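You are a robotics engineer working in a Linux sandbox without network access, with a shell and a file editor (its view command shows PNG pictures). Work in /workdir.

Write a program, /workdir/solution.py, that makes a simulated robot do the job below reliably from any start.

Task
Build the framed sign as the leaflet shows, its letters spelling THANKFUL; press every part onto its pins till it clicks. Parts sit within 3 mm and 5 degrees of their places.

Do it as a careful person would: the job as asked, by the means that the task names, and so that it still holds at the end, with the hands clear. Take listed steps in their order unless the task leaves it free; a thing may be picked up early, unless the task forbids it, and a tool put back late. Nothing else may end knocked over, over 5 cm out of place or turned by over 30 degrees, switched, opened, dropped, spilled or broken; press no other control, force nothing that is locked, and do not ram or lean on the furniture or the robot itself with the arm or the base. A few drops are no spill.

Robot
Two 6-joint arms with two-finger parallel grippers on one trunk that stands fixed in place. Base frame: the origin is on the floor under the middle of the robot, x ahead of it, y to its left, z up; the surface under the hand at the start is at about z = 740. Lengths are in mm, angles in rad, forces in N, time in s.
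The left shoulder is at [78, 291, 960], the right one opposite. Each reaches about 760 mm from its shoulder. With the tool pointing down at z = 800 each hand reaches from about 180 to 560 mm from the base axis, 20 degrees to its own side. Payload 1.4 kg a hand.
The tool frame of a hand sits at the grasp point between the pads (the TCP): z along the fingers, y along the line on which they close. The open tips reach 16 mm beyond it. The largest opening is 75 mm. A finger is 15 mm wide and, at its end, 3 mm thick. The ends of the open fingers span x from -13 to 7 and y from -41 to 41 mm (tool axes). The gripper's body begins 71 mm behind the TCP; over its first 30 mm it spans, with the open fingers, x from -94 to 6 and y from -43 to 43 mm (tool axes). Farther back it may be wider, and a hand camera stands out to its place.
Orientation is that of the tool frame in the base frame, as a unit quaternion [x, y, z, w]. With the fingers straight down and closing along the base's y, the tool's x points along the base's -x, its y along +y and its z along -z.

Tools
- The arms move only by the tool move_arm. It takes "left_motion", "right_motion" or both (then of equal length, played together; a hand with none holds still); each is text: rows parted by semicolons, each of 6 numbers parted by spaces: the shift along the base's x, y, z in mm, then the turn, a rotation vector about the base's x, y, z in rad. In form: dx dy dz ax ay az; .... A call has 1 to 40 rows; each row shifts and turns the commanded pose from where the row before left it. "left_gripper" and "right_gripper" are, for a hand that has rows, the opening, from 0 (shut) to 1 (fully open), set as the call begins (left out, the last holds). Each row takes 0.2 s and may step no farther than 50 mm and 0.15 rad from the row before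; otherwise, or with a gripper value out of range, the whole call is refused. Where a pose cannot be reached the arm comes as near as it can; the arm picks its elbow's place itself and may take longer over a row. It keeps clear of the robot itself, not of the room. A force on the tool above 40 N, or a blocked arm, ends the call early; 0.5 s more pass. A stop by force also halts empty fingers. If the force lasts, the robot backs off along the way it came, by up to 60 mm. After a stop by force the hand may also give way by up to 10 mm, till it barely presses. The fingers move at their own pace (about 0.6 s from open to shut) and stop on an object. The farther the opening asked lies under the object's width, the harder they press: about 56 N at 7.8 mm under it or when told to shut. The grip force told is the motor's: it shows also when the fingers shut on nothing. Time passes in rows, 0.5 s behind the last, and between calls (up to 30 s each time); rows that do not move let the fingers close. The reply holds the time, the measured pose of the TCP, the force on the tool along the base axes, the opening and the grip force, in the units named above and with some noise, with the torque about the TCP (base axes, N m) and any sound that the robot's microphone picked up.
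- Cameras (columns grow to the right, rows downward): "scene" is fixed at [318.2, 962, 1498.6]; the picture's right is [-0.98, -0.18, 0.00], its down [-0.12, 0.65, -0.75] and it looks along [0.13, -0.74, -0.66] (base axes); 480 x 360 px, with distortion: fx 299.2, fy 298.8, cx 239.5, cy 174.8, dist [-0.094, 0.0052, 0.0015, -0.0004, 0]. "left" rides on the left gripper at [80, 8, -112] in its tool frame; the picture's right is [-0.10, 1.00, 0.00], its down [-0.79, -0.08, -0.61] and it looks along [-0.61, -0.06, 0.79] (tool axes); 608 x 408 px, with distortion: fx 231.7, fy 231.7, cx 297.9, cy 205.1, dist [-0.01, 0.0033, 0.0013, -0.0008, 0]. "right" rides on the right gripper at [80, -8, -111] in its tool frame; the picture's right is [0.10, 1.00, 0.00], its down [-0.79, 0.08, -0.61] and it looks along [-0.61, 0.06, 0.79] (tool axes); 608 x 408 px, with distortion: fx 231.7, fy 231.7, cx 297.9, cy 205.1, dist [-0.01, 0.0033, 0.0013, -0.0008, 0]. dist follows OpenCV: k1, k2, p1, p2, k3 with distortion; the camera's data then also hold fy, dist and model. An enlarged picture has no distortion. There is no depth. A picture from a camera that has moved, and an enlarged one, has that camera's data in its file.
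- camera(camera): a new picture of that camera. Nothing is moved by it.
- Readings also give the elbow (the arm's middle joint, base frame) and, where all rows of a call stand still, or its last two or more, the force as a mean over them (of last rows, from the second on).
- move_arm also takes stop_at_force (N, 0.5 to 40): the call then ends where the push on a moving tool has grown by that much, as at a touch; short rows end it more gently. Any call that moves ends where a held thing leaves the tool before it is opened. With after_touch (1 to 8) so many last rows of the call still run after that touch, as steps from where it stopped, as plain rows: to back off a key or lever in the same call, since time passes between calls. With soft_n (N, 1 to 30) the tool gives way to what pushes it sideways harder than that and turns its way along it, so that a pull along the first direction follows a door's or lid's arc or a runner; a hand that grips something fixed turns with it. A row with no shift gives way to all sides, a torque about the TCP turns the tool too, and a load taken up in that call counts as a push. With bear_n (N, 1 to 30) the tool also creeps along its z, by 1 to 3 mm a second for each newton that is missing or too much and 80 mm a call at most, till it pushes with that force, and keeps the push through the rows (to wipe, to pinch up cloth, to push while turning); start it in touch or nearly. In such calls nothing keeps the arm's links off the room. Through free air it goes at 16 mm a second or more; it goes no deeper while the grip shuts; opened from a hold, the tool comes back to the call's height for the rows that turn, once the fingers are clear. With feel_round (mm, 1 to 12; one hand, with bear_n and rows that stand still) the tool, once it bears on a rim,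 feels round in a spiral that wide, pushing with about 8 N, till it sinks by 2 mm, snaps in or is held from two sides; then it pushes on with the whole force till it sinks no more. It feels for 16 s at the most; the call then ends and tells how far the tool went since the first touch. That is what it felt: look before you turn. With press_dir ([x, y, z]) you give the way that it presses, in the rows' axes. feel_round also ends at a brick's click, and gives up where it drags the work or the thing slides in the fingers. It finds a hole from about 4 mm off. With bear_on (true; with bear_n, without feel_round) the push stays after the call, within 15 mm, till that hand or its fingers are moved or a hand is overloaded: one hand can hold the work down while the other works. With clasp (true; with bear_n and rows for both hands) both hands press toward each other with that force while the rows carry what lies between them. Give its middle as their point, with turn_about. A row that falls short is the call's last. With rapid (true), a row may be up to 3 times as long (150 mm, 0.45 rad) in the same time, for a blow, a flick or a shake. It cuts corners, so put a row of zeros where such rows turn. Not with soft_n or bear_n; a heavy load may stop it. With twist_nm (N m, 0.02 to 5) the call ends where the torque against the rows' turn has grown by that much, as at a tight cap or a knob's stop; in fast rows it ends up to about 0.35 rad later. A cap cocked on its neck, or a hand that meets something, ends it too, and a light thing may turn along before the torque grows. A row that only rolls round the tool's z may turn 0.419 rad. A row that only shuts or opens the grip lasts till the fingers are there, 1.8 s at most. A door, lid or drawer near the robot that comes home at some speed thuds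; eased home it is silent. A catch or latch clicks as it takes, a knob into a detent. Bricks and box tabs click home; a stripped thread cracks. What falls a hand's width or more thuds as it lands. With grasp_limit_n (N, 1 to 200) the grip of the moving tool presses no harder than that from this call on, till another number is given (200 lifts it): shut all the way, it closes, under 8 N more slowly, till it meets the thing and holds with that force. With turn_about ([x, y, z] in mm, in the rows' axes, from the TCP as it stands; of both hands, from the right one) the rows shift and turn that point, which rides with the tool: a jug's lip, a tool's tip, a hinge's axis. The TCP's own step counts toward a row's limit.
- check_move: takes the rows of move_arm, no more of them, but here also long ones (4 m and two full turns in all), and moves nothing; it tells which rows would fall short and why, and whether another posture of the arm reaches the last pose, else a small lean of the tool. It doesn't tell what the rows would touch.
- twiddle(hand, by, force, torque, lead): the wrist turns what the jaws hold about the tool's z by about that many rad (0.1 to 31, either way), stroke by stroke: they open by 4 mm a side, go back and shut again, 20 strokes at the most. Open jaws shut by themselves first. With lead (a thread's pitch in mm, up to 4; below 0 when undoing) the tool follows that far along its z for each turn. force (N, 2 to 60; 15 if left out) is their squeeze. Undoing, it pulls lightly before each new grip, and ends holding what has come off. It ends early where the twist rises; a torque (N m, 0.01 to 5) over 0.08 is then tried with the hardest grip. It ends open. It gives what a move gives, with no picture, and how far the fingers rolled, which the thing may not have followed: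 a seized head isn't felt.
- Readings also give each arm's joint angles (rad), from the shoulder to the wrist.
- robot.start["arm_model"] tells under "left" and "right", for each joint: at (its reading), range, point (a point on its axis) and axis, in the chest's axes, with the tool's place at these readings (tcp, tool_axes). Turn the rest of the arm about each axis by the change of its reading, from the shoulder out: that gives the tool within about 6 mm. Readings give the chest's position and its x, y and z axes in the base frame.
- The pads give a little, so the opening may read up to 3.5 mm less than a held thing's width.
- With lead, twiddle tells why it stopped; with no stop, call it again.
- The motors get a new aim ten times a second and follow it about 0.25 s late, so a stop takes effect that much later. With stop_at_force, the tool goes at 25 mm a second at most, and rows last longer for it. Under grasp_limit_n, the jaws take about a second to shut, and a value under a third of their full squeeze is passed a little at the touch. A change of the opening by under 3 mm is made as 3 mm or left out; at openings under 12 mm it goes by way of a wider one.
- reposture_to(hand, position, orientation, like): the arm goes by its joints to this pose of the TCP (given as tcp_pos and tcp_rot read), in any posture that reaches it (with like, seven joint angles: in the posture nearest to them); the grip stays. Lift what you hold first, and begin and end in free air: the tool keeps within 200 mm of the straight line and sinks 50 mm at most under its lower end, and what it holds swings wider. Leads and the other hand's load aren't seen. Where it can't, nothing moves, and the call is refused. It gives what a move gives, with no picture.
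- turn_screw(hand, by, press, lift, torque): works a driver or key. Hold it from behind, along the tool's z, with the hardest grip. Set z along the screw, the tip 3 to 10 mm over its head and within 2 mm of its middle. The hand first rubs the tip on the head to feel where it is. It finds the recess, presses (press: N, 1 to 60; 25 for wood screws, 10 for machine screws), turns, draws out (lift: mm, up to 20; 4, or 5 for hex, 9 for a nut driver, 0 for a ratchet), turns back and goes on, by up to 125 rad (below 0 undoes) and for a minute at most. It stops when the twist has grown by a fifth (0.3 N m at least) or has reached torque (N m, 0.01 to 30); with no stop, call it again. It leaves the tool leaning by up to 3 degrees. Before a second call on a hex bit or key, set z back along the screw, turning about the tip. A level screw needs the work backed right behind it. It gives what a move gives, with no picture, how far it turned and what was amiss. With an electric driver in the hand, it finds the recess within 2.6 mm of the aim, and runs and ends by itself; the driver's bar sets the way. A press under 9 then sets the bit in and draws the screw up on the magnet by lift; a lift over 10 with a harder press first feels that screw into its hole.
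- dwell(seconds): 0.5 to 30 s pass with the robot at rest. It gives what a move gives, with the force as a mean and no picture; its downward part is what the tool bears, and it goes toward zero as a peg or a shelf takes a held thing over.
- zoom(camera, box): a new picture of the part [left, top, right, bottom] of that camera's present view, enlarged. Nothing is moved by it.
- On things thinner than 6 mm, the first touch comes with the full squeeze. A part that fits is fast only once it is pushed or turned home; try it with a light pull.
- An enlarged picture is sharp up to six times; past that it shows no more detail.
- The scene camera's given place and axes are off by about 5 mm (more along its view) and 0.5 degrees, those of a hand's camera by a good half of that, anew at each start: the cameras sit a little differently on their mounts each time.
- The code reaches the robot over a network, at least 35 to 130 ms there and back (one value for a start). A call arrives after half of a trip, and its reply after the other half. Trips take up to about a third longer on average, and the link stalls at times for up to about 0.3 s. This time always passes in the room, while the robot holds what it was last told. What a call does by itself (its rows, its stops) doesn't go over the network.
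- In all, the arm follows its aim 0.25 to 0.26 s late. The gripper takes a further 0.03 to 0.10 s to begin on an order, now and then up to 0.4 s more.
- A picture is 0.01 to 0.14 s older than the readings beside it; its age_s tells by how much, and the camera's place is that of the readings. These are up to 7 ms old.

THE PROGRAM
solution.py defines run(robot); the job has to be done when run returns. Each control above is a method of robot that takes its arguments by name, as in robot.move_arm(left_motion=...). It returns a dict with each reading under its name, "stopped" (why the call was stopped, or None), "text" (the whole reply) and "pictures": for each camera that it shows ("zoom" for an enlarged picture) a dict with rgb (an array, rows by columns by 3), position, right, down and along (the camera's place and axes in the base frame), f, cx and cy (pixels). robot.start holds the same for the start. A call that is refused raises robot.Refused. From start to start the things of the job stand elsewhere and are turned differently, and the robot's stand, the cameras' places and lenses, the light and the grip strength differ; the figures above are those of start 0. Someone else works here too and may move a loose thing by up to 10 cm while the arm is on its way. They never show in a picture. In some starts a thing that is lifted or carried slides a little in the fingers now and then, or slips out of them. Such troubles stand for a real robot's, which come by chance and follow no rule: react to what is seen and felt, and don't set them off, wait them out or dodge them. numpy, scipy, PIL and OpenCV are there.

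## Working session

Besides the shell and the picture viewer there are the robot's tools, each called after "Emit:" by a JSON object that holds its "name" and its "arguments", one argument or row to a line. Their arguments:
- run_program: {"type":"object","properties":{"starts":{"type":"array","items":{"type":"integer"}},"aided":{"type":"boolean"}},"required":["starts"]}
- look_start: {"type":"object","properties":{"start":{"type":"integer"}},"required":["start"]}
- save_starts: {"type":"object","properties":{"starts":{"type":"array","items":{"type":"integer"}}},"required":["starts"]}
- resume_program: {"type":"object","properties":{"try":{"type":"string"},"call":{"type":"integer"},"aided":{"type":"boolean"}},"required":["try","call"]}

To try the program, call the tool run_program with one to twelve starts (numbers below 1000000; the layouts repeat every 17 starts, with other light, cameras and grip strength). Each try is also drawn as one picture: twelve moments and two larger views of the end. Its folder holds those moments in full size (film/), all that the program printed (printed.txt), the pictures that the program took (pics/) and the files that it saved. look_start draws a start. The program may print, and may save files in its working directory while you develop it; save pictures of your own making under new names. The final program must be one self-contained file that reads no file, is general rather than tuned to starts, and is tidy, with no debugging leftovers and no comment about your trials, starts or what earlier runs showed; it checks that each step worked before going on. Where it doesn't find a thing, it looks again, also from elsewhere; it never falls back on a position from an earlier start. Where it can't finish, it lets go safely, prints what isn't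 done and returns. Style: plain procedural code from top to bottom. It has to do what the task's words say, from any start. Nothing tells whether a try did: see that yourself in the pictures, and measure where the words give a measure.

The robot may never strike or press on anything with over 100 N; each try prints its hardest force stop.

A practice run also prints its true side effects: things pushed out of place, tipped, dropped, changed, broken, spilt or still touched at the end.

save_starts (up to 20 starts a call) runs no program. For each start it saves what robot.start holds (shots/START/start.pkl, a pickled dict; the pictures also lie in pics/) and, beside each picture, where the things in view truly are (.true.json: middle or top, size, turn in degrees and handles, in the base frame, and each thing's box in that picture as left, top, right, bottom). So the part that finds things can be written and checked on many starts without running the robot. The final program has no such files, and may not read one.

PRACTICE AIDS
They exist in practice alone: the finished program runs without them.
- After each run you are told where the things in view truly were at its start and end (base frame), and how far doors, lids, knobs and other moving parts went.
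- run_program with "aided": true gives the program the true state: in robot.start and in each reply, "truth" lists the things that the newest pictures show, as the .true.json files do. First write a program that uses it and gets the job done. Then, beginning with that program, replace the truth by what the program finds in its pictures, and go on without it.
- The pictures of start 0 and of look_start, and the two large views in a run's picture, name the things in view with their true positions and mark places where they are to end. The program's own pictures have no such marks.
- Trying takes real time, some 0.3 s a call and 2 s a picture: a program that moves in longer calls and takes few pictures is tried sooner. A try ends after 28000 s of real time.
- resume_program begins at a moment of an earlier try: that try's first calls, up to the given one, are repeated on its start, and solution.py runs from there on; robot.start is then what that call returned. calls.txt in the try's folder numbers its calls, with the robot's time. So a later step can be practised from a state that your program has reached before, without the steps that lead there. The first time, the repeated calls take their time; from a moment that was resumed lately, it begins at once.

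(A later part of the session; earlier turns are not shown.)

```bash
cd /workdir; cat src/a_geo.py src/b_kit.py src/c_arm.py
```

```text
from itertools import product

import cv2
import numpy as np
from scipy.optimize import least_squares
from scipy.spatial.transform import Rotation

TABLE = 740.0
HANDS = ('left', 'right')
EYE = np.eye(4)
QUARTER = np.pi / 2


# ---------------------------------------------------------------- poses

def turn(v):
    return Rotation.from_rotvec(v).as_matrix()


def turn_of(R):
    return Rotation.from_matrix(R).as_rotvec()


def about(axis, angle):
    """Rotation matrices about the x, y or z axis (0, 1, 2) for any array of angles."""
    c, s = np.cos(angle), np.sin(angle)
    R = np.zeros(np.shape(angle) + (3, 3))
    i, j = (axis + 1) % 3, (axis + 2) % 3
    R[..., axis, axis], R[..., i, i], R[..., j, j], R[..., j, i], R[..., i, j] = 1, c, c, s, -s
    return R


def pose(R, p):
    T = np.zeros(np.broadcast_shapes(np.shape(R)[:-2], np.shape(p)[:-1]) + (4, 4))
    T[..., :3, :3], T[..., :3, 3], T[..., 3, 3] = R, p, 1
    return T


def inv(T):
    R = np.swapaxes(T[..., :3, :3], -1, -2)
    return pose(R, -(R @ T[..., :3, 3:])[..., 0])


def flat(x, y, yaw=0.0, z=TABLE):
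    return pose(about(2, yaw), np.stack(np.broadcast_arrays(x, y, z), -1))


def yaw_of(T):
    return np.arctan2(T[..., 1, 0], T[..., 0, 0])


def levelled(T, z=TABLE):
    return flat(T[0, 3], T[1, 3], yaw_of(T), z)


def raised(T, dz):
    return flat(0, 0, 0, dz) @ T


def place(T, P):
    """The points P, given in the frame T, in the frame that T is given in."""
    P = np.asarray(P, float)
    if P.ndim == 1:
        return T[..., :3, :3] @ P + T[..., :3, 3]
    return P @ np.swapaxes(T[..., :3, :3], -1, -2) + T[..., None, :3, 3]


def moved(T, d, pivot):
    """T shifted by d[:3] and turned by the rotation vector d[3:] about the pivot."""
    R = turn(d[3:])
    return pose(R, pivot + d[:3] - R @ pivot) @ T


def offset(A, B):
    """Shift and rotation vector that lead from the pose A to the pose B."""
    return np.r_[B[:3, 3] - A[:3, 3], turn_of(B[:3, :3] @ A[:3, :3].T)]


def blend(A, B, s):
    return moved(A, offset(A, B) * s, A[:3, 3])


def wrap(a):
    return (a + np.pi) % (2 * np.pi) - np.pi


def norm(v):
    return np.linalg.norm(v, axis=-1)


def downward(p, yaw=0.0, tilt=0.0, roll=0.0):
    """Tool pose at p, rolled about its own axis, with the fingers leaning from straight down toward yaw."""
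    return pose(about(2, yaw) @ about(1, -tilt) @ about(2, roll) @ np.diag([-1.0, 1, -1]), p)


# ---------------------------------------------------------------- the kit
# Each part is an outline with a height, holes (x, y, radius) and pins (x, y, radius, height), in mm.

def rect(a, b):
    return [(-a / 2, -b / 2), (a / 2, -b / 2), (a / 2, b / 2), (-a / 2, b / 2)]


def paired(items):
    return [(s * item[0],) + item[1:] for item in items for s in (-1, 1)]


def along(loop, step):
    """Points about step mm apart round the outline."""
    closed = np.vstack([loop, loop[:1]])
    length = np.r_[0, np.cumsum(norm(np.diff(closed, axis=0)))]
    return np.stack([np.interp(np.arange(0, length[-1], step), length, column) for column in closed.T], 1)


def make_shape(loops, height, holes=(), pins=()):
    loops = [np.array(loop, float) for loop in loops]
    low, high = loops[0].min(0), loops[0].max(0)
    inside = np.zeros(((high - low + 24) * 4).astype(int)[::-1], np.uint8)
    cv2.fillPoly(inside, [np.round((loop - low + 12) * 64).astype(np.int32) for loop in loops], 1, shift=4)
    depth = (cv2.distanceTransform(inside, cv2.DIST_L2, 5) - cv2.distanceTransform(1 - inside, cv2.DIST_L2, 5)) / 4
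    holes, pins = np.array(holes, float).reshape(-1, 3), np.array(pins, float).reshape(-1, 4)
    top = height + max(pins[:, 3], default=0)
    box = np.array([(x, y, z) for z in (0, top) for x, y in rect(*(high - low)) + (low + high) / 2])
    filled = np.argwhere(inside)[:, ::-1] / 4 + low - 12
    cloud = np.vstack([along(loops[0], 8), np.argwhere(inside[::48, ::48])[:, ::-1] * 12 + low - 12])
    return dict(loops=loops, h=height, top=top, holes=holes, pins=pins, low=low, high=high, depth=depth, box=box,
                radius=norm(loops[0]).max(), centre=filled.mean(0), cloud=np.c_[cloud, np.full(len(cloud), 2)])


def depth_in(shape, xy):
    """How deep the points lie inside the outline; negative outside, down to about -12."""
    ij = np.round((xy - shape['low'] + 12) * 4).astype(int)
    rows, columns = shape['depth'].shape
    return shape['depth'][np.clip(ij[..., 1], 0, rows - 1), np.clip(ij[..., 0], 0, columns - 1)]


WORD = 'THANKFUL'
ARC = np.linspace(0, np.pi, 13)
LETTER_OUTLINES = {
    'T': [[(-4.5, -22), (4.5, -22), (4.5, 13), (16.5, 13), (16.5, 22), (-16.5, 22), (-16.5, 13), (-4.5, 13)]],
    'H': [[(-16.5, -22), (-7.5, -22), (-7.5, -4.5), (7.5, -4.5), (7.5, -22), (16.5, -22), (16.5, 22), (7.5, 22),
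           (7.5, 4.5), (-7.5, 4.5), (-7.5, 22), (-16.5, 22)]],
    'A': [[(-17.5, -22), (-7.9, -22), (-5.9, -14), (5.9, -14), (7.9, -22), (17.5, -22), (5.6, 22), (-5.6, 22)],
          [(-3.9, -6), (0, 10), (3.9, -6)]],
    'N': [[(-16.5, -22), (-7.5, -22), (-7.5, 4.1), (7.7, -22), (16.5, -22), (16.5, 22), (7.5, 22), (7.5, -4.1),
           (-7.7, 22), (-16.5, 22)]],
    'K': [[(-16, -22), (-7, -22), (-7, -9.2), (-2.5, -3.2), (6.5, -22), (16.4, -22), (3.5, 5), (16, 22), (5, 22),
           (-7, 5.9), (-7, 22), (-16, 22)]],
    'F': [[(-16.5, -22), (-7.5, -22), (-7.5, -5.5), (11.5, -5.5), (11.5, 3.5), (-7.5, 3.5), (-7.5, 13), (16.5, 13),
           (16.5, 22), (-16.5, 22)]],
    'U': [[(-16.5, 22), *zip(-16.5 * np.cos(ARC), -5.5 - 16.5 * np.sin(ARC)), (16.5, 22), (7.5, 22),
           *zip(7.5 * np.cos(ARC), -5.5 - 7.5 * np.sin(ARC)), (-7.5, 22)]],
    'L': [[(-16.5, -22), (16.5, -22), (16.5, -13), (-7.5, -13), (-7.5, 22), (-16.5, 22)]]}
LETTER_HOLES = {'T': [(0, 16.5), (0, -16.5)], 'H': [(-12, 15), (12, -15)], 'A': [(0, 16.3), (0, -10)],
                'N': [(-12, 15), (12, -15)], 'K': [(-11.5, 15), (-11.5, -15)], 'F': [(10, 17.5), (-12, -15)],
                'U': [(-12, 14), (12, 14)], 'L': [(-12, 15), (10, -17.5)]}
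LETTER_AT = {letter: (i - 3.5) * 38 for i, letter in enumerate(WORD)}
SPRIG = np.array([
    (-50.7, 8.0), (-46.0, 3.2), (-39.7, -0.6), (-34.4, -2.6), (-29.3, -3.3), (-23.8, -2.7), (-18.8, -1.0),
    (-18.2, -2.0), (-23.6, -5.1), (-28.8, -9.4), (-32.7, -14.5), (-26.7, -15.4), (-19.4, -14.9), (-12.9, -13.1),
    (-6.9, -9.5), (-1.7, -3.6), (7.0, -4.5), (7.2, -5.2), (2.3, -9.2), (-2.0, -14.8), (-4.7, -21.0), (2.6, -20.4),
    (10.1, -17.9), (15.5, -14.1), (18.9, -10.0), (21.0, -5.9), (29.7, -6.7), (29.9, -7.6), (25.9, -11.4),
    (22.9, -15.8), (21.2, -20.0), (27.6, -19.0), (33.9, -16.2), (38.1, -12.4), (40.9, -8.0), (46.3, -8.6),
    (48.1, -7.8), (48.9, -5.8), (47.9, -4.0), (46.6, -3.4), (26.6, -1.0), (24.7, 4.8), (21.2, 9.7), (16.6, 13.2),
    (10.6, 15.9), (5.2, 17.0), (6.3, 11.5), (9.1, 5.4), (12.5, 1.0), (12.0, 0.5), (3.5, 1.3), (1.7, 6.5),
    (-1.7, 11.4), (-6.4, 15.0), (-13.0, 17.9), (-19.7, 19.0), (-18.5, 14.2), (-15.4, 8.4), (-11.8, 3.9),
    (-12.3, 3.3), (-18.2, 4.1), (-22.9, 7.9), (-27.8, 10.3), (-33.4, 11.5), (-39.5, 11.3), (-45.9, 10.0)])
HEART_SIDE = [(21.1 * np.sin(t) ** 3, 3.3 + 1.32 * (13 * np.cos(t) - 5 * np.cos(2 * t) - 2 * np.cos(3 * t) - np.cos(4 * t)))
              for t in np.radians(np.arange(150, 29, -12))]
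HEART = [(0, -18.2), *HEART_SIDE, (0, 11.5), *[(-x, y) for x, y in HEART_SIDE[::-1]]]

SHAPES = {
    'board': make_shape([rect(360, 210)], 10, pins=paired([
        (120, 94, 3, 11.5), (120, -94, 3, 11.5), (169, 75, 3, 11.5), (169, -75, 3, 11.5),
        (120, 69.33, 3, 8.5), (135, 12, 3, 8.5), (147, -70.33, 3, 8.5)])),
    'top plank': make_shape([rect(314, 54.4)], 9.6, paired([(120, 14, 3.35)]), paired([(10, 6, 1.8, 7.5)])),
    'bottom plank': make_shape([rect(314, 54.4)], 9.6, paired([(147, -15, 3.35)]),
                               paired([(115, 5.1, 1.8, 7.5), (67.85, 6.95, 1.8, 7.5)])),
    'word plank': make_shape([rect(314, 54.3)], 17.6, pins=[(LETTER_AT[letter] + x, y, 1.8, 7.5)
                                                            for letter in WORD for x, y in LETTER_HOLES[letter]]),
    'long rail': make_shape([rect(314, 21.8)], 24.9, paired([(120, 0, 3.4)])),
    'short rail': make_shape([rect(210, 21.8)], 24.9, paired([(75, 0, 3.4)])),
    'left sprig': make_shape([SPRIG], 9.9, [(-30.7, 4, 2.2), (16.4, 5.8, 2.2)]),
    'right sprig': make_shape([SPRIG[::-1] * (-1, 1)], 9.9, [(30.7, 4, 2.2), (-16.4, 5.8, 2.2)]),
    'heart': make_shape([HEART], 9.8, paired([(10, 6.25, 2.2)])),
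    **{letter: make_shape(LETTER_OUTLINES[letter], 10.8, [(x, y, 2.2) for x, y in LETTER_HOLES[letter]])
       for letter in WORD}}
REVERSIBLE = ('long rail', 'short rail', 'H', 'N')

# The leaflet's steps: each part with its place on the board (x, y, turn, height of its underside).
STEPS = [
    [('top plank', flat(0, 55.33, 0, 10)), ('bottom plank', flat(0, -55.33, 0, 10))],
    [('word plank', flat(0, 0, 0, 10))],
    [('long rail', flat(0, 94, 0, 10)), ('long rail', flat(0, -94, 0, 10))],
    [('short rail', flat(-169, 0, np.pi / 2, 10)), ('short rail', flat(169, 0, np.pi / 2, 10))],
    [(letter, flat(LETTER_AT[letter], 0, 0, 27.8)) for letter in WORD[:4]],
    [(letter, flat(LETTER_AT[letter], 0, 0, 27.8)) for letter in WORD[4:]],
    [('left sprig', flat(-84.3, -54.2, 0, 19.8)), ('right sprig', flat(84.3, -54.2, 0, 19.8))],
    [('heart', flat(0, 55.08, 0, 19.8))]]
SEATS = [seat for step in STEPS for seat in step]
KIT = ['board'] + [kind for kind, _ in SEATS]


# ---------------------------------------------------------------- arm model

BASE = {'left': np.array([60.0, 300, 960]), 'right': np.array([60.0, -300, 960])}
UPPER, FORE, WRIST, SHOULDER = 264.0, np.array([245.0, 0, 60]), 74.0, 20.0
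HAND = np.array([44.0, 0, 166.3])
TOOL_AXES = np.array([[0.0, 0, 1], [0, 1, 0], [-1, 0, 0]])
STRAIGHT = np.arctan2(FORE[2], FORE[0])
JOINT_LOW = np.array([-2.0, -1.2, STRAIGHT, -1.53, -1.53, -2.055])
JOINT_HIGH = np.array([2.0, 2.0, 2.9, 1.53, 1.53, 2.055])
# Spread of the arm's errors: joint offsets, joint sag, base pose, tool pose.
ERROR_SPREAD = np.array([.01, .03, .03, .07, .04, .07, 0, .02, .02, .02, .02, .01,
                         20, 20, 15, .015, .02, .005, 1, 1, 1, .006, .006, .006])

robot = None
arms = {}


def chain(hand, q):
    """Tool pose at the joint angles q, and the tool's lever about each joint under gravity."""
    R1 = about(2, q[..., 0])
    R2 = R1 @ about(1, q[..., 1])
    R3 = R2 @ about(1, q[..., 2] - np.pi / 2)
    R4 = R3 @ about(1, q[..., 3])
    R5 = R4 @ about(2, q[..., 4])
    R = R5 @ about(0, q[..., 5]) @ TOOL_AXES
    p2 = BASE[hand] + SHOULDER * R1[..., 0]
    p3 = p2 + UPPER * R2[..., 2]
    p4 = p3 + R3 @ FORE
    p5 = p4 + WRIST * R4[..., 0]
    p = p5 + R @ HAND
    axes = np.stack([R1[..., 2], R1[..., 1], R1[..., 1], R1[..., 1], R4[..., 2], R5[..., 0]], -2)
    lever = np.cross(axes, p[..., None, :] - np.stack([p2, p2, p3, p4, p5, p5], -2))[..., 2]
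    return pose(R, p), lever / 300


def joints(hand, T):
    """Joint angles for the tool pose T, and how many mm the arm could still stretch."""
    w = place(T, -HAND) - BASE[hand]
    q1 = np.arctan2(w[..., 1], w[..., 0])
    M = about(2, -q1) @ T[..., :3, :3] @ TOOL_AXES.T
    pitch = np.arctan2(-M[..., 2, 0], M[..., 0, 0])
    pitch = np.where(pitch < -1.5, pitch + 2 * np.pi, pitch)
    r = norm(w[..., :2]) - SHOULDER - WRIST * np.cos(pitch)
    z = w[..., 2] + WRIST * np.sin(pitch)
    fore, span = norm(FORE), np.hypot(r, z)
    bend = np.arccos(np.clip((span ** 2 - UPPER ** 2 - fore ** 2) / (2 * UPPER * fore), -1, 1))
    q2 = np.arctan2(r, z) - np.arctan2(fore * np.sin(bend), UPPER + fore * np.cos(bend))
    q3 = bend + STRAIGHT
    q = [q1, q2, q3, pitch - q2 - q3 + np.pi / 2, np.arcsin(np.clip(M[..., 1, 0], -1, 1)),
         np.arctan2(-M[..., 1, 2], M[..., 1, 1])]
    return np.stack(q, -1), UPPER + fore - span


def true_pose(hand, read, x=None):
    """Where the tool truly is when its pose is read as given; x holds the arm's errors."""
    x = arms[hand]['error'] if x is None else x
    q = joints(hand, read)[0]
    nominal, lever = chain(hand, q)
    T = chain(hand, q + x[:6] + x[6:12] * lever)[0] @ inv(nominal) @ read
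    return moved(T, x[12:18], BASE[hand]) @ pose(turn(x[21:]), x[18:21])


def read_pose(hand, T):
    """The pose to command so that the tool truly comes to T."""
    read = T
    for _ in range(4):
        read = read @ inv(true_pose(hand, read)) @ T
        R = read[..., :3, :3]
        read = pose(1.5 * R - .5 * R @ np.swapaxes(R, -1, -2) @ R, read[..., :3, 3])
    return read
```

```bash
cd /workdir; cat src/d_fit.py src/e_move.py
```

```text
# ---------------------------------------------------------------- fitting shapes to pictures
# A picture holds its pixels, focal length f, centre c, camera pose T and a mask of the gripper.

OUTLINE, CREASE, FOOT, UPRIGHT, HOLE, PIN = range(6)
EDGE_WEIGHT = np.array([1, .7, .3, .5, 1, .8])


def project(picture, X):
    Y = place(inv(picture['T']), X)
    return picture['c'] + picture['f'] * Y[..., :2] / np.maximum(Y[..., 2:], 1), Y[..., 2]


def in_view(picture, X, border=4):
    uv, depth = project(picture, X)
    rows, columns = picture['mask'].shape
    ok = (depth > 20) & (uv > border).all(-1) & (uv[..., 0] < columns - border - 1) & (uv[..., 1] < rows - border - 1)
    ok[ok] = ~picture['mask'][uv[ok][:, 1].astype(int), uv[ok][:, 0].astype(int)]
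    return ok


def hidden(shape, eye, P, margin):
    """Which of the points P the shape hides from the eye, all in the shape's frame."""
    ray = eye - P
    rise = np.where(np.abs(ray[:, 2]) < 1e-3, 1e-3, ray[:, 2])
    near, far = np.sort(np.clip(np.array([-P[:, 2], shape['h'] - P[:, 2]]) / rise, 0, 1), 0)
    t = near[:, None] + np.minimum(far - near, 70 / norm(ray))[:, None] * np.linspace(0, 1, 12)
    out = (depth_in(shape, P[:, None, :2] + t[..., None] * ray[:, None, :2]).max(1) > -margin) & (far - near > 1e-3)
    if len(shape['pins']) and eye[2] > shape['top']:
        to_pin = shape['pins'][None, :, :2] - P[:, None, :2]
        t = (to_pin * ray[:, None, :2]).sum(2) / ((ray[:, :2] ** 2).sum(1)[:, None] + 1e-9)
        t = np.clip(t, ((shape['h'] - P[:, 2]) / rise)[:, None],
                    (shape['h'] + shape['pins'][:, 3] - P[:, 2:]) / rise[:, None])
        crossing = norm(to_pin - t[..., None] * ray[:, None, :2]) < shape['pins'][:, 2] + .3
        out |= (crossing & (t > 0) & (norm(to_pin) > shape['pins'][:, 2] + .1)).any(1)
    return out


def edges(shape, eye, step):
    """Rows of point, tangent and kind along the shape's edges that face the eye."""
    rows, height = [], shape['h']
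    top, foot = (height, 0) if eye[2] > height / 2 else (0, height)

    def add(xy, z, tangent, kind):
        row = np.empty((len(xy), 7))
        row[:, :2], row[:, 2], row[:, 3:6], row[:, 6] = xy, z, tangent, kind
        rows.append(row)

    for loop in shape['loops']:
        side = np.roll(loop, -1, 0) - loop
        length = norm(side)
        tangent = np.c_[side / length[:, None], np.zeros(len(loop))]
        before = np.roll(tangent, 1, 0)
        facing = (eye[0] - loop[:, 0]) * tangent[:, 1] > (eye[1] - loop[:, 1]) * tangent[:, 0]
        sharp = (tangent * before).sum(1) < .8
        starts = np.r_[0, np.cumsum(length)]
        way = np.arange(step / 2, starts[-1], step)
        i = np.searchsorted(starts, way) - 1
        way -= starts[i]
        keep = ~(sharp[i] & (way < .5) | np.roll(sharp, -1)[i] & (length[i] - way < .5))
        i, way = i[keep], way[keep]
        xy = loop[i] + tangent[i, :2] * way[:, None]
        add(xy, top, tangent[i], np.where(facing[i], CREASE, OUTLINE))
        add(xy[facing[i]], foot, tangent[i][facing[i]], FOOT)
        corners = loop[sharp & (np.cross(before, tangent)[:, 2] > 0) & (facing != np.roll(facing, 1))]
        z = np.arange(step / 2 + .5, height - .5, step)
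        add(np.repeat(corners, len(z), 0), np.tile(z, len(corners)), (0, 0, 1), UPRIGHT)
    angle = np.arange(16) * np.pi / 8
    for x, y, radius in shape['holes']:
        add((x, y) + radius * np.c_[np.cos(angle), np.sin(angle)], top,
            np.c_[np.sin(angle), -np.cos(angle), 0 * angle], HOLE)
    if len(shape['pins']) and top:
        pins = np.repeat(shape['pins'], 12, 0)
        angle = np.tile([-1.57] * 4 + [1.57] * 4 + [-.8, -.27, .27, .8], len(shape['pins']))
        angle += np.arctan2(eye[1] - pins[:, 1], eye[0] - pins[:, 0])
        up = np.tile([.12, .28, .44, .6] * 2 + [0] * 4, len(shape['pins']))
        add(pins[:, :2] + pins[:, 2:3] * np.c_[np.cos(angle), np.sin(angle)], height + up * pins[:, 3],
            np.where(up[:, None] > 0, (0, 0, 1), np.c_[-np.sin(angle), np.cos(angle), 0 * angle]), PIN)
    return np.vstack(rows)


def solid(items, others=()):
    """Model of a rigid group of (kind, pose) items: gives the edge samples that a picture shows of it."""
    def model(T, picture, spacing=7.0):
        eye = picture['T'][:3, 3]
        group = [(SHAPES[kind], T @ Ti) for kind, Ti in items]
        rows = [np.empty((0, 8))]
        shown = []
        for i, (shape, W) in enumerate(group + [(SHAPES[kind], W) for kind, W in others]):
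            uv, depth = project(picture, place(W, shape['box']))
            low, high = uv.min(0) - 6, uv.max(0) + 6
            if depth.max() < 20 or (high < 0).any() or (low > picture['mask'].shape[::-1]).any():
                continue
            shown.append((i, shape, inv(W), low, high))
            if i < len(group):
                local = place(inv(W), eye)
                distance = norm(local - np.r_[np.clip(local[:2], shape['low'], shape['high']), shape['h']])
                E = edges(shape, local, np.clip(spacing * distance / picture['f'], .8, 6))
                rows.append(np.c_[place(W, E[:, :3]), E[:, 3:6] @ W[:3, :3].T, E[:, 6], np.full(len(E), i)])
        S = np.vstack(rows)
        S = S[in_view(picture, S[:, :3])]
        uv, keep = project(picture, S[:, :3])[0], np.ones(len(S), bool)
        for i, shape, back, low, high in shown:
            k = keep & (uv > low).all(1) & (uv < high).all(1)
            if k.any():
                keep[k] = ~hidden(shape, place(back, eye), place(back, S[k, :3]), -.35 if i < len(group) else 1)
        return S[keep]
    return model


def profiles(picture, S, reach, pivot):
    """Edge strength across each sample, how many pixels it moves across with the pose, and whether it lies in glare."""
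    X = S[:, :3]
    uv, depth = project(picture, X)
    tangent = project(picture, X + .1 * S[:, 3:6])[0] - uv
    tangent /= norm(tangent)[:, None] + 1e-9
    normal = np.c_[-tangent[:, 1], tangent[:, 0]]
    line = uv[:, None] + np.arange(-reach - 1, reach + 2)[:, None] * normal[:, None]
    colour = sum(cv2.remap(picture['pixels'], (line + k * tangent[:, None]).astype(np.float32), None,
                           cv2.INTER_LINEAR, borderMode=cv2.BORDER_REPLICATE) for k in (-1.5, 0, 1.5)) / 3
    change = colour[:, 2:] - colour[:, :-2]
    light = change.mean(2, keepdims=True)
    strength = np.sqrt(light[..., 0] ** 2 + 3 * ((change - light) ** 2).sum(2))
    strength /= 10 * np.sqrt(colour.mean((1, 2)))[:, None] + 20
    slope = np.c_[normal, -((uv - picture['c']) * normal).sum(1) / picture['f']] * (picture['f'] / depth)[:, None]
    slope = slope @ picture['T'][:3, :3].T
    burnt = colour[:, reach - 1:reach + 4].min((1, 2)) > 246
    return strength, np.c_[slope, np.cross(X - pivot, slope)], burnt


def nearest_edge(strength, expected, width):
    """Offset in pixels of the edge found near each expected offset, and how clear it is (0 to 1)."""
    reach, row = strength.shape[1] // 2, np.arange(len(strength))
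    middle = strength[:, 1:-1]
    peak = np.where((middle >= strength[:, :-2]) & (middle > strength[:, 2:]), middle, 0)
    i = (peak / (peak + .1) * np.exp(-.5 * ((np.arange(1 - reach, reach) - expected[:, None]) / width) ** 2)).argmax(1)
    a, b, c = strength[row, i], strength[row, i + 1], strength[row, i + 2]
    return (i + 1 - reach + np.clip(.5 * (a - c) / np.minimum(a - 2 * b + c, -1e-6), -.5, .5),
            np.clip((peak[row, i] - .025) / .08, 0, 1))


def search(model, T, spread, pictures, pivot):
    """Random search, coarse to fine, for the change of pose that lays most samples on edges."""
    rng, strengths, slopes = np.random.default_rng(0), [], []
    for picture in pictures:
        S = model(T, picture, 10.0)
        if len(S):
            S = S[rng.permutation(len(S))[:400 // len(pictures)]]
            sway = norm(profiles(picture, S, 1, pivot)[1] * spread)
            reach = int(np.clip(2.5 * np.percentile(sway, 90) + 4, 6, 120))
            strength, J, _ = profiles(picture, S, reach, pivot)
            strength = np.maximum(strength - .02, 0)
            strengths.append(np.pad(strength / (strength + .1), ((0, 0), (120 - reach, 120 - reach))))
            slopes.append(J)
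    if not slopes:
        return np.zeros(6)
    strength, J = np.vstack(strengths).astype(np.float32), np.vstack(slopes)
    blur = max(np.sqrt(((J * spread) ** 2).sum(1).mean()) / 5, 1)
    tries = np.vstack([np.zeros(6), rng.normal(size=(2500, 6)) * spread * 1.2])
    while True:
        soft = cv2.GaussianBlur(cv2.dilate(strength, np.ones((1, 2 * int(blur / 2) + 1))), (0, 1), blur * .7)
        hits = soft[np.arange(len(J)), np.clip(tries @ J.T + 120.5, 0, 240).astype(int)].mean(1)
        best = tries[np.argsort(.002 * ((tries / spread) ** 2).sum(1) - hits)[:60]]
        if blur < .9:
            return best[0]
        scatter = np.linalg.inv(J.T @ J / len(J) / (blur * .45) ** 2 + np.diag(4 / spread ** 2))
        parents = best[rng.integers(0, 60, 1200) // rng.integers(1, 4, 1200)]
        tries = np.vstack([best, parents + rng.normal(size=(1200, 6)) @ np.linalg.cholesky(scatter).T])
        blur *= .72


def fit(model, guess, spread, pictures, pivot=None):
    """Pose near the guess at which the model lies on the pictures' edges, and how well it does."""
    spread = np.array(spread, float)
    pivot = guess[:3, 3] if pivot is None else np.asarray(pivot, float)
    d = search(model, guess, spread, pictures, pivot)
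    for width in (2.5, 1.5, 1.2):
        seen = [(picture, model(moved(guess, d, pivot), picture)) for picture in pictures]
        seen = [(S, *profiles(picture, S, 8, pivot + d[:3])) for picture, S in seen if len(S)]
        if sum(len(view[0]) for view in seen) < 20:
            return dict(T=guess, score=0.0, marks=0.0, marked=0, good=0, count=0)
        S, strength, J, burnt = (np.concatenate(column) for column in zip(*seen))
        kind, step = S[:, 6].astype(int), np.zeros(6)
        for _ in range(5):
            found, clear = nearest_edge(strength, J @ step, width * 1.3)
            miss = found - J @ step
            weighted = (J * (clear * EDGE_WEIGHT[kind] / (1 + (2 * miss / width) ** 2) ** 2)[:, None]).T / 1.5 ** 2
            information = weighted @ J
            step += np.linalg.solve(information + np.diag(spread ** -2), weighted @ miss - (d + step) / spread ** 2)
        d = np.r_[d[:3] + step[:3], turn_of(turn(step[3:]) @ turn(d[3:]))]
    found, clear = nearest_edge(strength, J @ step, 1.5)
    good = (np.abs(found - J @ step) < 1.2) & (clear > .2)
    marks = kind >= HOLE
    return dict(T=moved(guess, d, pivot), pivot=pivot + d[:3], information=information, count=len(good),
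                good=good.sum(), score=np.average(good, weights=EDGE_WEIGHT[kind] * np.where(burnt, .2, 1)),
                marks=(good * clear)[marks].mean() if marks.any() else 0.0, marked=marks.sum(),
                error=np.sqrt(np.diag(np.linalg.inv(information + np.diag(spread ** -2)))))


# ---------------------------------------------------------------- moving

# One finger's silhouette (x, y outward from its pad, z in the tool frame), and convex bodies around the gripper.
TIP = 16.0
FINGER_EDGE = np.array([(7.8, 27.9, -62.8), (6.6, 7.6, -11.2), (6.5, 2.95, 15.6), (7.2, 1.75, 15.35), (5.95, 0, 16.2),
                        (-4.75, 0, 16.1), (-28.9, 0, -12)])
FINGER_BODIES = [np.vstack([FINGER_EDGE[1:], (-4.75, 3, 15.6), (6.6, 0, -11.2), (-24, 5, -11.2)]),
                 np.array([(6.6, 7.6, -11.2), (6.6, 0, -11.2), (-28.9, 0, -12), (-24, 5, -11.2), (7.8, 28.5, -62),
                           (7.8, 0, -62), (-72, 0, -62), (-40, 24, -62), (7.8, 16, -100)])]
HOUSING = np.array([(x, y, z) for x in (-94, 9) for y in (-47, 47) for z in (-62, -122)], float)
FULL_GAP = 75.0
# Nearer than this to full stretch, the arm takes its own friction for a push and may snap its elbow through.
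LEAST_SLACK = 4.5

heard = []


def listen(reply):
    heard.extend(line for line in reply['text'].split('\n') if line.startswith('heard'))
    return reply


def take_readings(reply):
    for hand, arm in arms.items():
        arm['read'] = pose(Rotation.from_quat(reply[hand + '_tcp_rot']).as_matrix(), reply[hand + '_tcp_pos'])
        arm['gap'], arm['force'] = reply[hand + '_finger_gap'], np.array(reply[hand + '_force'])
    return reply


def tool_pose(hand):
    return true_pose(hand, arms[hand]['read'])


def margin(hand, T):
    """How far, roughly in mm, the arm stays from the limits of its reach and joints at the true poses T."""
    error = arms[hand]['error']
    q, slack = joints(hand, moved(T, -error[12:18], BASE[hand]))
    shift = error[:6] + .5 * error[6:12]
    room = np.minimum(q - JOINT_LOW - np.maximum(shift, 0), JOINT_HIGH - q + np.minimum(shift, 0))
    room[..., 2] = JOINT_HIGH[2] - q[..., 2]
    return np.minimum(slack - LEAST_SLACK, 150 * room.min(-1))


def short_of_stretch(hand, poses):
    """The poses to command, drawn in where they would straighten the elbow."""
    poses = np.array(poses)
    for _ in range(3):
        q, slack = joints(hand, poses)
        poses[:, :2, 3] -= np.maximum(LEAST_SLACK - slack, 0)[:, None] * np.c_[np.cos(q[:, 0]), np.sin(q[:, 0])]
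    return poses


def play(paths, **options):
    """Play each hand's poses, as they are to be read, one a row. The reply of a call that ended early has 'short' set."""
    for first in range(0, max(map(len, paths.values())), 40):
        chunks = {hand: [arms[hand]['command'], *short_of_stretch(hand, poses[first:first + 40])]
                  for hand, poses in paths.items()}
        rows = {hand + '_motion': ';'.join(' '.join('%.5f' % v for v in offset(a, b)) for a, b in zip(chunk, chunk[1:]))
                for hand, chunk in chunks.items()}
        reply = take_readings(listen(robot.move_arm(**rows, **options)))
        reply['short'] = bool(reply['stopped']) or 'out of reach' in reply['text']
        for hand, chunk in chunks.items():
            arms[hand]['command'] = arms[hand]['read'] if reply['short'] else chunk[-1]
        if reply['short']:
            break
    return reply


def send(hand, poses, gap=None, **options):
    if gap is not None:
        options[hand + '_gripper'] = float(np.clip(gap / FULL_GAP, 0, 1))
    return play({hand: poses}, **options)


def in_rows(poses, step):
    """The dense path cut into rows of at most step mm, which ease in and out."""
    poses = np.array(poses)
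    spin = turn_of(poses[1:, :3, :3] @ np.swapaxes(poses[:-1, :3, :3], 1, 2))
    length = np.r_[0, np.cumsum(np.maximum(norm(np.diff(poses[:, :3, 3], axis=0)), 330 * norm(spin)) + 1e-9)]
    count = int(length[-1] / step) + 1
    sizes = np.ones(count) if count < 3 else np.r_[.5, np.ones(count - 1), .5]
    at = np.interp(np.cumsum(sizes) / sizes.sum() * length[-1], length, np.arange(len(poses)))
    index = np.minimum(at.astype(int), len(poses) - 2)
    return [blend(poses[i], poses[i + 1], s - i) for i, s in zip(index, at)]


def go_straight(hand, T, step=15.0, **options):
    return send(hand, in_rows([arms[hand]['command'], read_pose(hand, T)], step), **options)


def set_gap(hand, gap, **options):
    return send(hand, [arms[hand]['command']] * 3, gap, **options)


def pulled_in(hand, poses, spare=LEAST_SLACK):
    """The poses, with those too near the arm's limits drawn toward its shoulder."""
    for _ in range(60):
        bad = (margin(hand, poses) < 0) | (joints(hand, moved(poses, -arms[hand]['error'][12:18], BASE[hand]))[1] < spare)
        if not bad.any():
            break
        inward = BASE[hand][:2] - poses[bad, :2, 3]
        poses[bad, :2, 3] += 2 * inward / norm(inward)[:, None]
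    return poses


def swing(hand, A, B, count=40):
    """Path from A to B round the arm's base, turning the tool the way that its wrist can follow."""
    qa, qb = joints(hand, A)[0], joints(hand, B)[0]
    spin = qb[0] - qa[0] - (qb[5] - qa[5])
    spin += wrap(np.arctan2(B[1, 1], B[0, 1]) - np.arctan2(A[1, 1], A[0, 1]) - spin)
    s = np.linspace(0, 1, count)
    R = about(2, s * spin) @ turn(s[:, None] * turn_of(about(2, -spin) @ B[:3, :3] @ A[:3, :3].T)) @ A[:3, :3]
    if np.abs(np.diff(joints(hand, pose(R, A[:3, 3] + np.outer(s, B[:3, 3] - A[:3, 3])))[0][:, 5])).max() > 1 \
            or min(-A[2, 2], -B[2, 2]) < np.cos(.75):
        R = chain(hand, qa + np.outer(s, qb - qa))[0][:, :3, :3]
    a, b = A[:3, 3] - BASE[hand], B[:3, 3] - BASE[hand]
    angle = np.interp(s, (0, 1), (np.arctan2(a[1], a[0]), np.arctan2(b[1], b[0])))
    radius = np.interp(s, (0, 1), (norm(a[:2]), norm(b[:2])))
    poses = pose(R, BASE[hand] + np.c_[radius * np.cos(angle), radius * np.sin(angle), a[2] + s * (b[2] - a[2])])
    poses[1:-1] = pulled_in(hand, poses[1:-1], np.minimum(6 + 60 * np.minimum(s, 1 - s), 16)[1:-1])
    return poses


def travel(hand, T, load=None, **options):
    """Up, across and down to the true pose T; the load's points keep clear of the parts, the stand and the leaflet."""
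    start = true_pose(hand, arms[hand]['command'])
    points = np.array([(0, 0, TIP)]) if load is None else load
    above = [raised(W, max(TABLE + 58 - place(W, points)[:, 2].mean(), TABLE + 45 - place(W, BODY_CLOUD)[:, 2].min(), 0))
             for W in (start, T)]
    path = swing(hand, *(pulled_in(hand, W[None].copy())[0] if W[2, 3] > E[2, 3] else E for W, E in zip(above, (start, T))))
    if load is not None:
        X = place(path, load)
        path[:, 0, 3] += np.clip(np.where(np.abs(X[..., 1]) < 460, 180 - X[..., 0], 0).max(1), 0, None)
        path[:, 0, 3] -= np.clip(np.where(np.abs(X[..., 1]) < 330, X[..., 0] - 675, 0).max(1), 0, None)
    rows = in_rows([arms[hand]['command'], *read_pose(hand, np.array([*path, T]))], 38 if load is None else 28)
    reply = send(hand, rows + rows[-1:] * (2 if margin(hand, T) > 10 else 4), **options)
    if not reply['short'] and norm(offset(arms[hand]['read'], arms[hand]['command'])[:3]) > 12:
        arms[hand]['command'] = arms[hand]['read']
    return reply


def hover(hand, T, height):
    """A pose above T from which the camera's pictures can be trusted."""
    return pulled_in(hand, raised(T, height)[None], 13)[0]


def around_base(hand, radius, bearing, z, tilt=0.0, roll=0.0):
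    """A tool pose in polar terms about the hand's shoulder; bearings grow toward the robot's middle."""
    side = 1 if hand == 'right' else -1
    xy = BASE[hand][:2] + radius * np.array([np.cos(bearing), side * np.sin(bearing)])
    return downward(np.r_[xy, z], side * bearing, tilt, side * roll)


def park(hand):
    if not arms[hand]['stays']:
        travel(hand, around_base(hand, 240, -.9, 950))
        arms[hand]['stays'] = True


def bring(hand, T, **options):
    """Travel to T with the other arm out of the way."""
    park(HANDS[hand == 'left'])
    arms[hand]['stays'] = False
    return travel(hand, T, **options)
```

```bash
cd /workdir; cat src/f_see.py
```

```text
# ---------------------------------------------------------------- cameras and their calibration

parts = []
sightings = []
MAP_LOW, MAP_STEP = np.array([100.0, -900]), 5.0
table_seen = np.zeros((360, 180), np.int8)


def camera_pose(data):
    u, _, v = np.linalg.svd(np.array([data['right'], data['down'], data['along']]).T)
    return pose(u @ v, data['position'])


def hull_mask(picture, bodies, grow):
    mask = np.zeros(picture['pixels'].shape[:2], np.uint8)
    for X in bodies:
        uv, depth = project(picture, X)
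        if depth.min() > 5:
            outline = cv2.convexHull(np.round(np.clip(uv, -2e4, 2e4)).astype(np.int32))
            cv2.fillPoly(mask, [outline], 1)
            cv2.polylines(mask, [outline], True, 1, int(2 * grow) + 1)
    return mask > 0


def aim(picture):
    """Set the picture's camera pose and gripper mask from the present calibration."""
    hand = picture['hand']
    picture['T'] = arms[hand]['mount']
    fingers = [body * (1, s, 1) + (0, s * picture['gap'] / 2, 0) for body in FINGER_BODIES for s in (-1, 1)]
    picture['mask'] = hull_mask(picture, fingers + [HOUSING], 2 + picture['f'] / 170)
    picture['tool'] = true_pose(hand, picture['read'])
    picture['T'] = picture['tool'] @ arms[hand]['mount']
    return picture


def shoot(hand, points=None, border=8):
    """A picture of the whole view, or enlarged so that it just holds the given points."""
    arm = arms[hand]
    size, low, high = arm['size'], np.zeros(2), arm['size']
    if points is not None:
        uv = project(dict(arm['lens'], T=tool_pose(hand) @ arm['mount']), points)[0]
        low, high = np.clip(uv.min(0) - border, 0, size), np.clip(uv.max(0) + border, 0, size)
    half = size / 2 * np.clip(((high - low) / size).max(), 1 / 6, 1)
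    middle = np.clip((low + high) / 2, half, size - half)
    box = [int(round(v)) for v in (*(middle - half), *(middle + half))]
    data = listen(robot.zoom(camera=hand, box=box))['pictures']['zoom']
    camera = camera_pose(data)
    arm['shots'] += 1
    if arm['shots'] < 25:
        arm['told mount'] = blend(arm['told mount'], inv(arm['read']) @ camera, 1 / arm['shots'])
    return aim(dict(hand=hand, pixels=data['rgb'].astype(np.float32), f=data['f'], c=np.array([data['cx'], data['cy']]),
                    read=camera @ inv(arm['told mount']), gap=arm['gap']))


def fingers_model(T, picture, spacing=7.0):
    rows = []
    for s in (-1, 1):
        line = place(T, FINGER_EDGE * (1, s, 1) + (0, s * picture['gap'] / 2, 0))
        for a, b in zip(line, line[1:]):
            count = max(int(norm(b - a) * picture['f'] / 150 / spacing), 2)
            rows.append(np.c_[a + np.outer(np.arange(count) + .5, b - a) / count,
                              np.tile((b - a) / norm(b - a), (count, 1)), np.zeros((count, 2))])
    S = np.vstack(rows)
    return S[in_view(picture, S[:, :3])]


def calibrate_mount(hand):
    """Find how the camera truly sits, from how it sees the open fingers."""
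    arm = arms[hand]
    corners = np.array([(x, y, z) for x, z in ((14, 24), (-12, -16)) for y in (-50, 50)], float)
    picture = shoot(hand, place(tool_pose(hand), corners))
    picture.update(T=arm['mount'], mask=np.zeros_like(picture['mask']))
    ray = -arm['mount'][:3, 3] / norm(arm['mount'][:3, 3])
    found = max((fit(fingers_model, pose(np.eye(3), ray * depth), [2.5, 2.5, 2.5, .005, .005, .005], [picture],
                     arm['mount'][:3, 3]) for depth in (-6, 0, 6)), key=lambda f: f['score'])
    found = fit(fingers_model, found['T'], [1, 1, 1, .002, .002, .002], [picture], np.zeros(3))
    if found['score'] > .75:
        arm['mount'] = inv(found['T']) @ arm['mount']
    return found['score'] > .75


def blueness(picture):
    """How blue each pixel is next to the table: 0 on the table, about -0.4 on grey and white things."""
    smooth = cv2.GaussianBlur(picture['pixels'], (0, 0), .6 + picture['f'] / 2000) + 3
    blue = np.log(smooth[..., 2] / smooth[..., 0])
    arm = arms[picture['hand']]
    if 'table blue' not in arm:
        arm['table blue'] = np.median(blue[blue > np.percentile(blue, 92) - .12])
    return blue - arm['table blue']


def on_plane(picture, uv, T):
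    """Where the pixels' rays meet the xy plane of the frame T, in that frame."""
    camera = inv(T) @ picture['T']
    rays = np.c_[(uv - picture['c']) / picture['f'], np.ones(len(uv))] @ camera[:3, :3].T
    return camera[:2, 3] + rays[:, :2] * (camera[2, 3] / np.maximum(-rays[:, 2:], .05))


def note_sighting(part, found, picture):
    """Keep a fit of a part that lies flat on the table as evidence for the arm's calibration."""
    lever = np.eye(6)
    lever[:3, 3:] = np.cross(np.eye(3), found['pivot'] - picture['T'][:3, 3]).T
    play = lever @ np.diag(np.square([.4, .4, .4, .002, .002, .003])) @ lever.T
    covariance = np.linalg.inv(found['information'] + np.diag([1e-4] * 3 + [1] * 3)) + play
    sightings.append(dict(hand=picture['hand'], read=picture['read'], part=part,
                          seen=inv(picture['tool']) @ found['T'], pivot=place(inv(found['T']), found['pivot']),
                          weight=np.linalg.cholesky(np.linalg.inv(covariance)).T))


def calibrate_arms():
    """Adjust both arms' errors and the parts' places so that all sightings agree."""
    seen = [part for part in parts if any(s['part'] is part for s in sightings)]
    which = np.array([[s['part'] is part for part in seen].index(True) for s in sightings])
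    hands, read, relative, pivot, weight = (np.array([s[key] for s in sightings])
                                            for key in ('hand', 'read', 'seen', 'pivot', 'weight'))
    usual = {hand: np.array([around_base(hand, 380, b, 850) for b in (-.5, .5)]) for hand in HANDS}
    count = len(ERROR_SPREAD)

    def misfit(x):
        T, lying = np.empty_like(read), flat(*x[2 * count:].reshape(-1, 3).T)[which]
        priors = [x[:2 * count]]
        for hand, error in zip(HANDS, x[:2 * count].reshape(2, -1) * ERROR_SPREAD):
            mine = hands == hand
            true = true_pose(hand, np.concatenate([usual[hand], read[mine]]), error)
            T[mine] = true[2:] @ relative[mine]
            priors.append((true[:2, :3, 3] - usual[hand][:, :3, 3]).mean(0) / 4)
        miss = np.c_[((T - lying) @ np.c_[pivot, np.ones(len(T))][..., None])[:, :3, 0],
                     turn_of(T[:, :3, :3] @ np.swapaxes(lying[:, :3, :3], 1, 2))]
        return (weight @ miss[..., None])[..., 0], np.concatenate(priors)

    def residuals(x, trust):
        miss, priors = misfit(x)
        return np.r_[(miss * trust).ravel(), priors]

    x = np.concatenate([arms[hand]['error'] / np.maximum(ERROR_SPREAD, 1e-9) for hand in HANDS]
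                       + [[*part['T'][:2, 3], yaw_of(part['T'])] for part in seen])
    trust = np.ones((len(sightings), 1))
    for _ in range(3):
        x = least_squares(residuals, x, args=(trust,), max_nfev=2, method='trf', x_scale='jac').x
        trust = 1 / np.sqrt(1 + (norm(misfit(x)[0])[:, None] / 4) ** 2)
    for hand, error in zip(HANDS, x[:2 * count].reshape(2, -1) * ERROR_SPREAD):
        arms[hand]['error'] = error
    for part, lying in zip(seen, x[2 * count:].reshape(-1, 3)):
        part['T'] = flat(*lying)
    return norm(misfit(x)[0])


def viewpoints(hand, target, distance):
    """Tool poses from which the hand's camera sees the target clear of the fingers, best first."""
    to_target = target[:2] - BASE[hand][:2]
    heading, steep, far, tilt = (g.ravel() for g in np.meshgrid(
        np.arctan2(to_target[1], to_target[0]) + np.linspace(-1.8, 1.8, 13), np.radians([82, 72, 62, 53, 45, 38, 32]),
        distance * np.array([.85, 1, 1.2, 1.5, 1.9, 2.4]), [-.15, 0, .15, .3, .5, .7]))
    T = downward(np.zeros(3), heading, tilt)
    ray = np.c_[np.cos(heading) * np.cos(steep), np.sin(heading) * np.cos(steep), -np.sin(steep)]
    T[:, :3, 3] = target - far[:, None] * ray - T[:, :3, :3] @ arms[hand]['mount'][:3, 3]
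    above_axis = np.arccos(arms[hand]['mount'][2, 2]) + tilt - (np.pi / 2 - steep)
    good = (above_axis > .24) & (above_axis < .5) & (T[:, 2, 3] > TABLE + 85) & (margin(hand, T) > 10) \
        & (T[:, 0, 3] > 215) & (T[:, 0, 3] < 600)
    cost = 1.5 * np.abs(np.log(far / distance)) + 3 * (1 - np.sin(steep)) + .1 * np.abs(joints(hand, T)[0][:, 5])
    return T[good][np.argsort(cost[good])]


def another_view(views, used):
    """The first of the views whose camera looks from clearly elsewhere than in those used."""
    for T in views:
        if all(norm(offset(T, U) * (1, 1, 1, 200, 200, 200)) > 130 for U in used):
            used.append(T)
            return T


def nearer_hand(xy):
    return 'left' if xy[1] > 0 else 'right'
```

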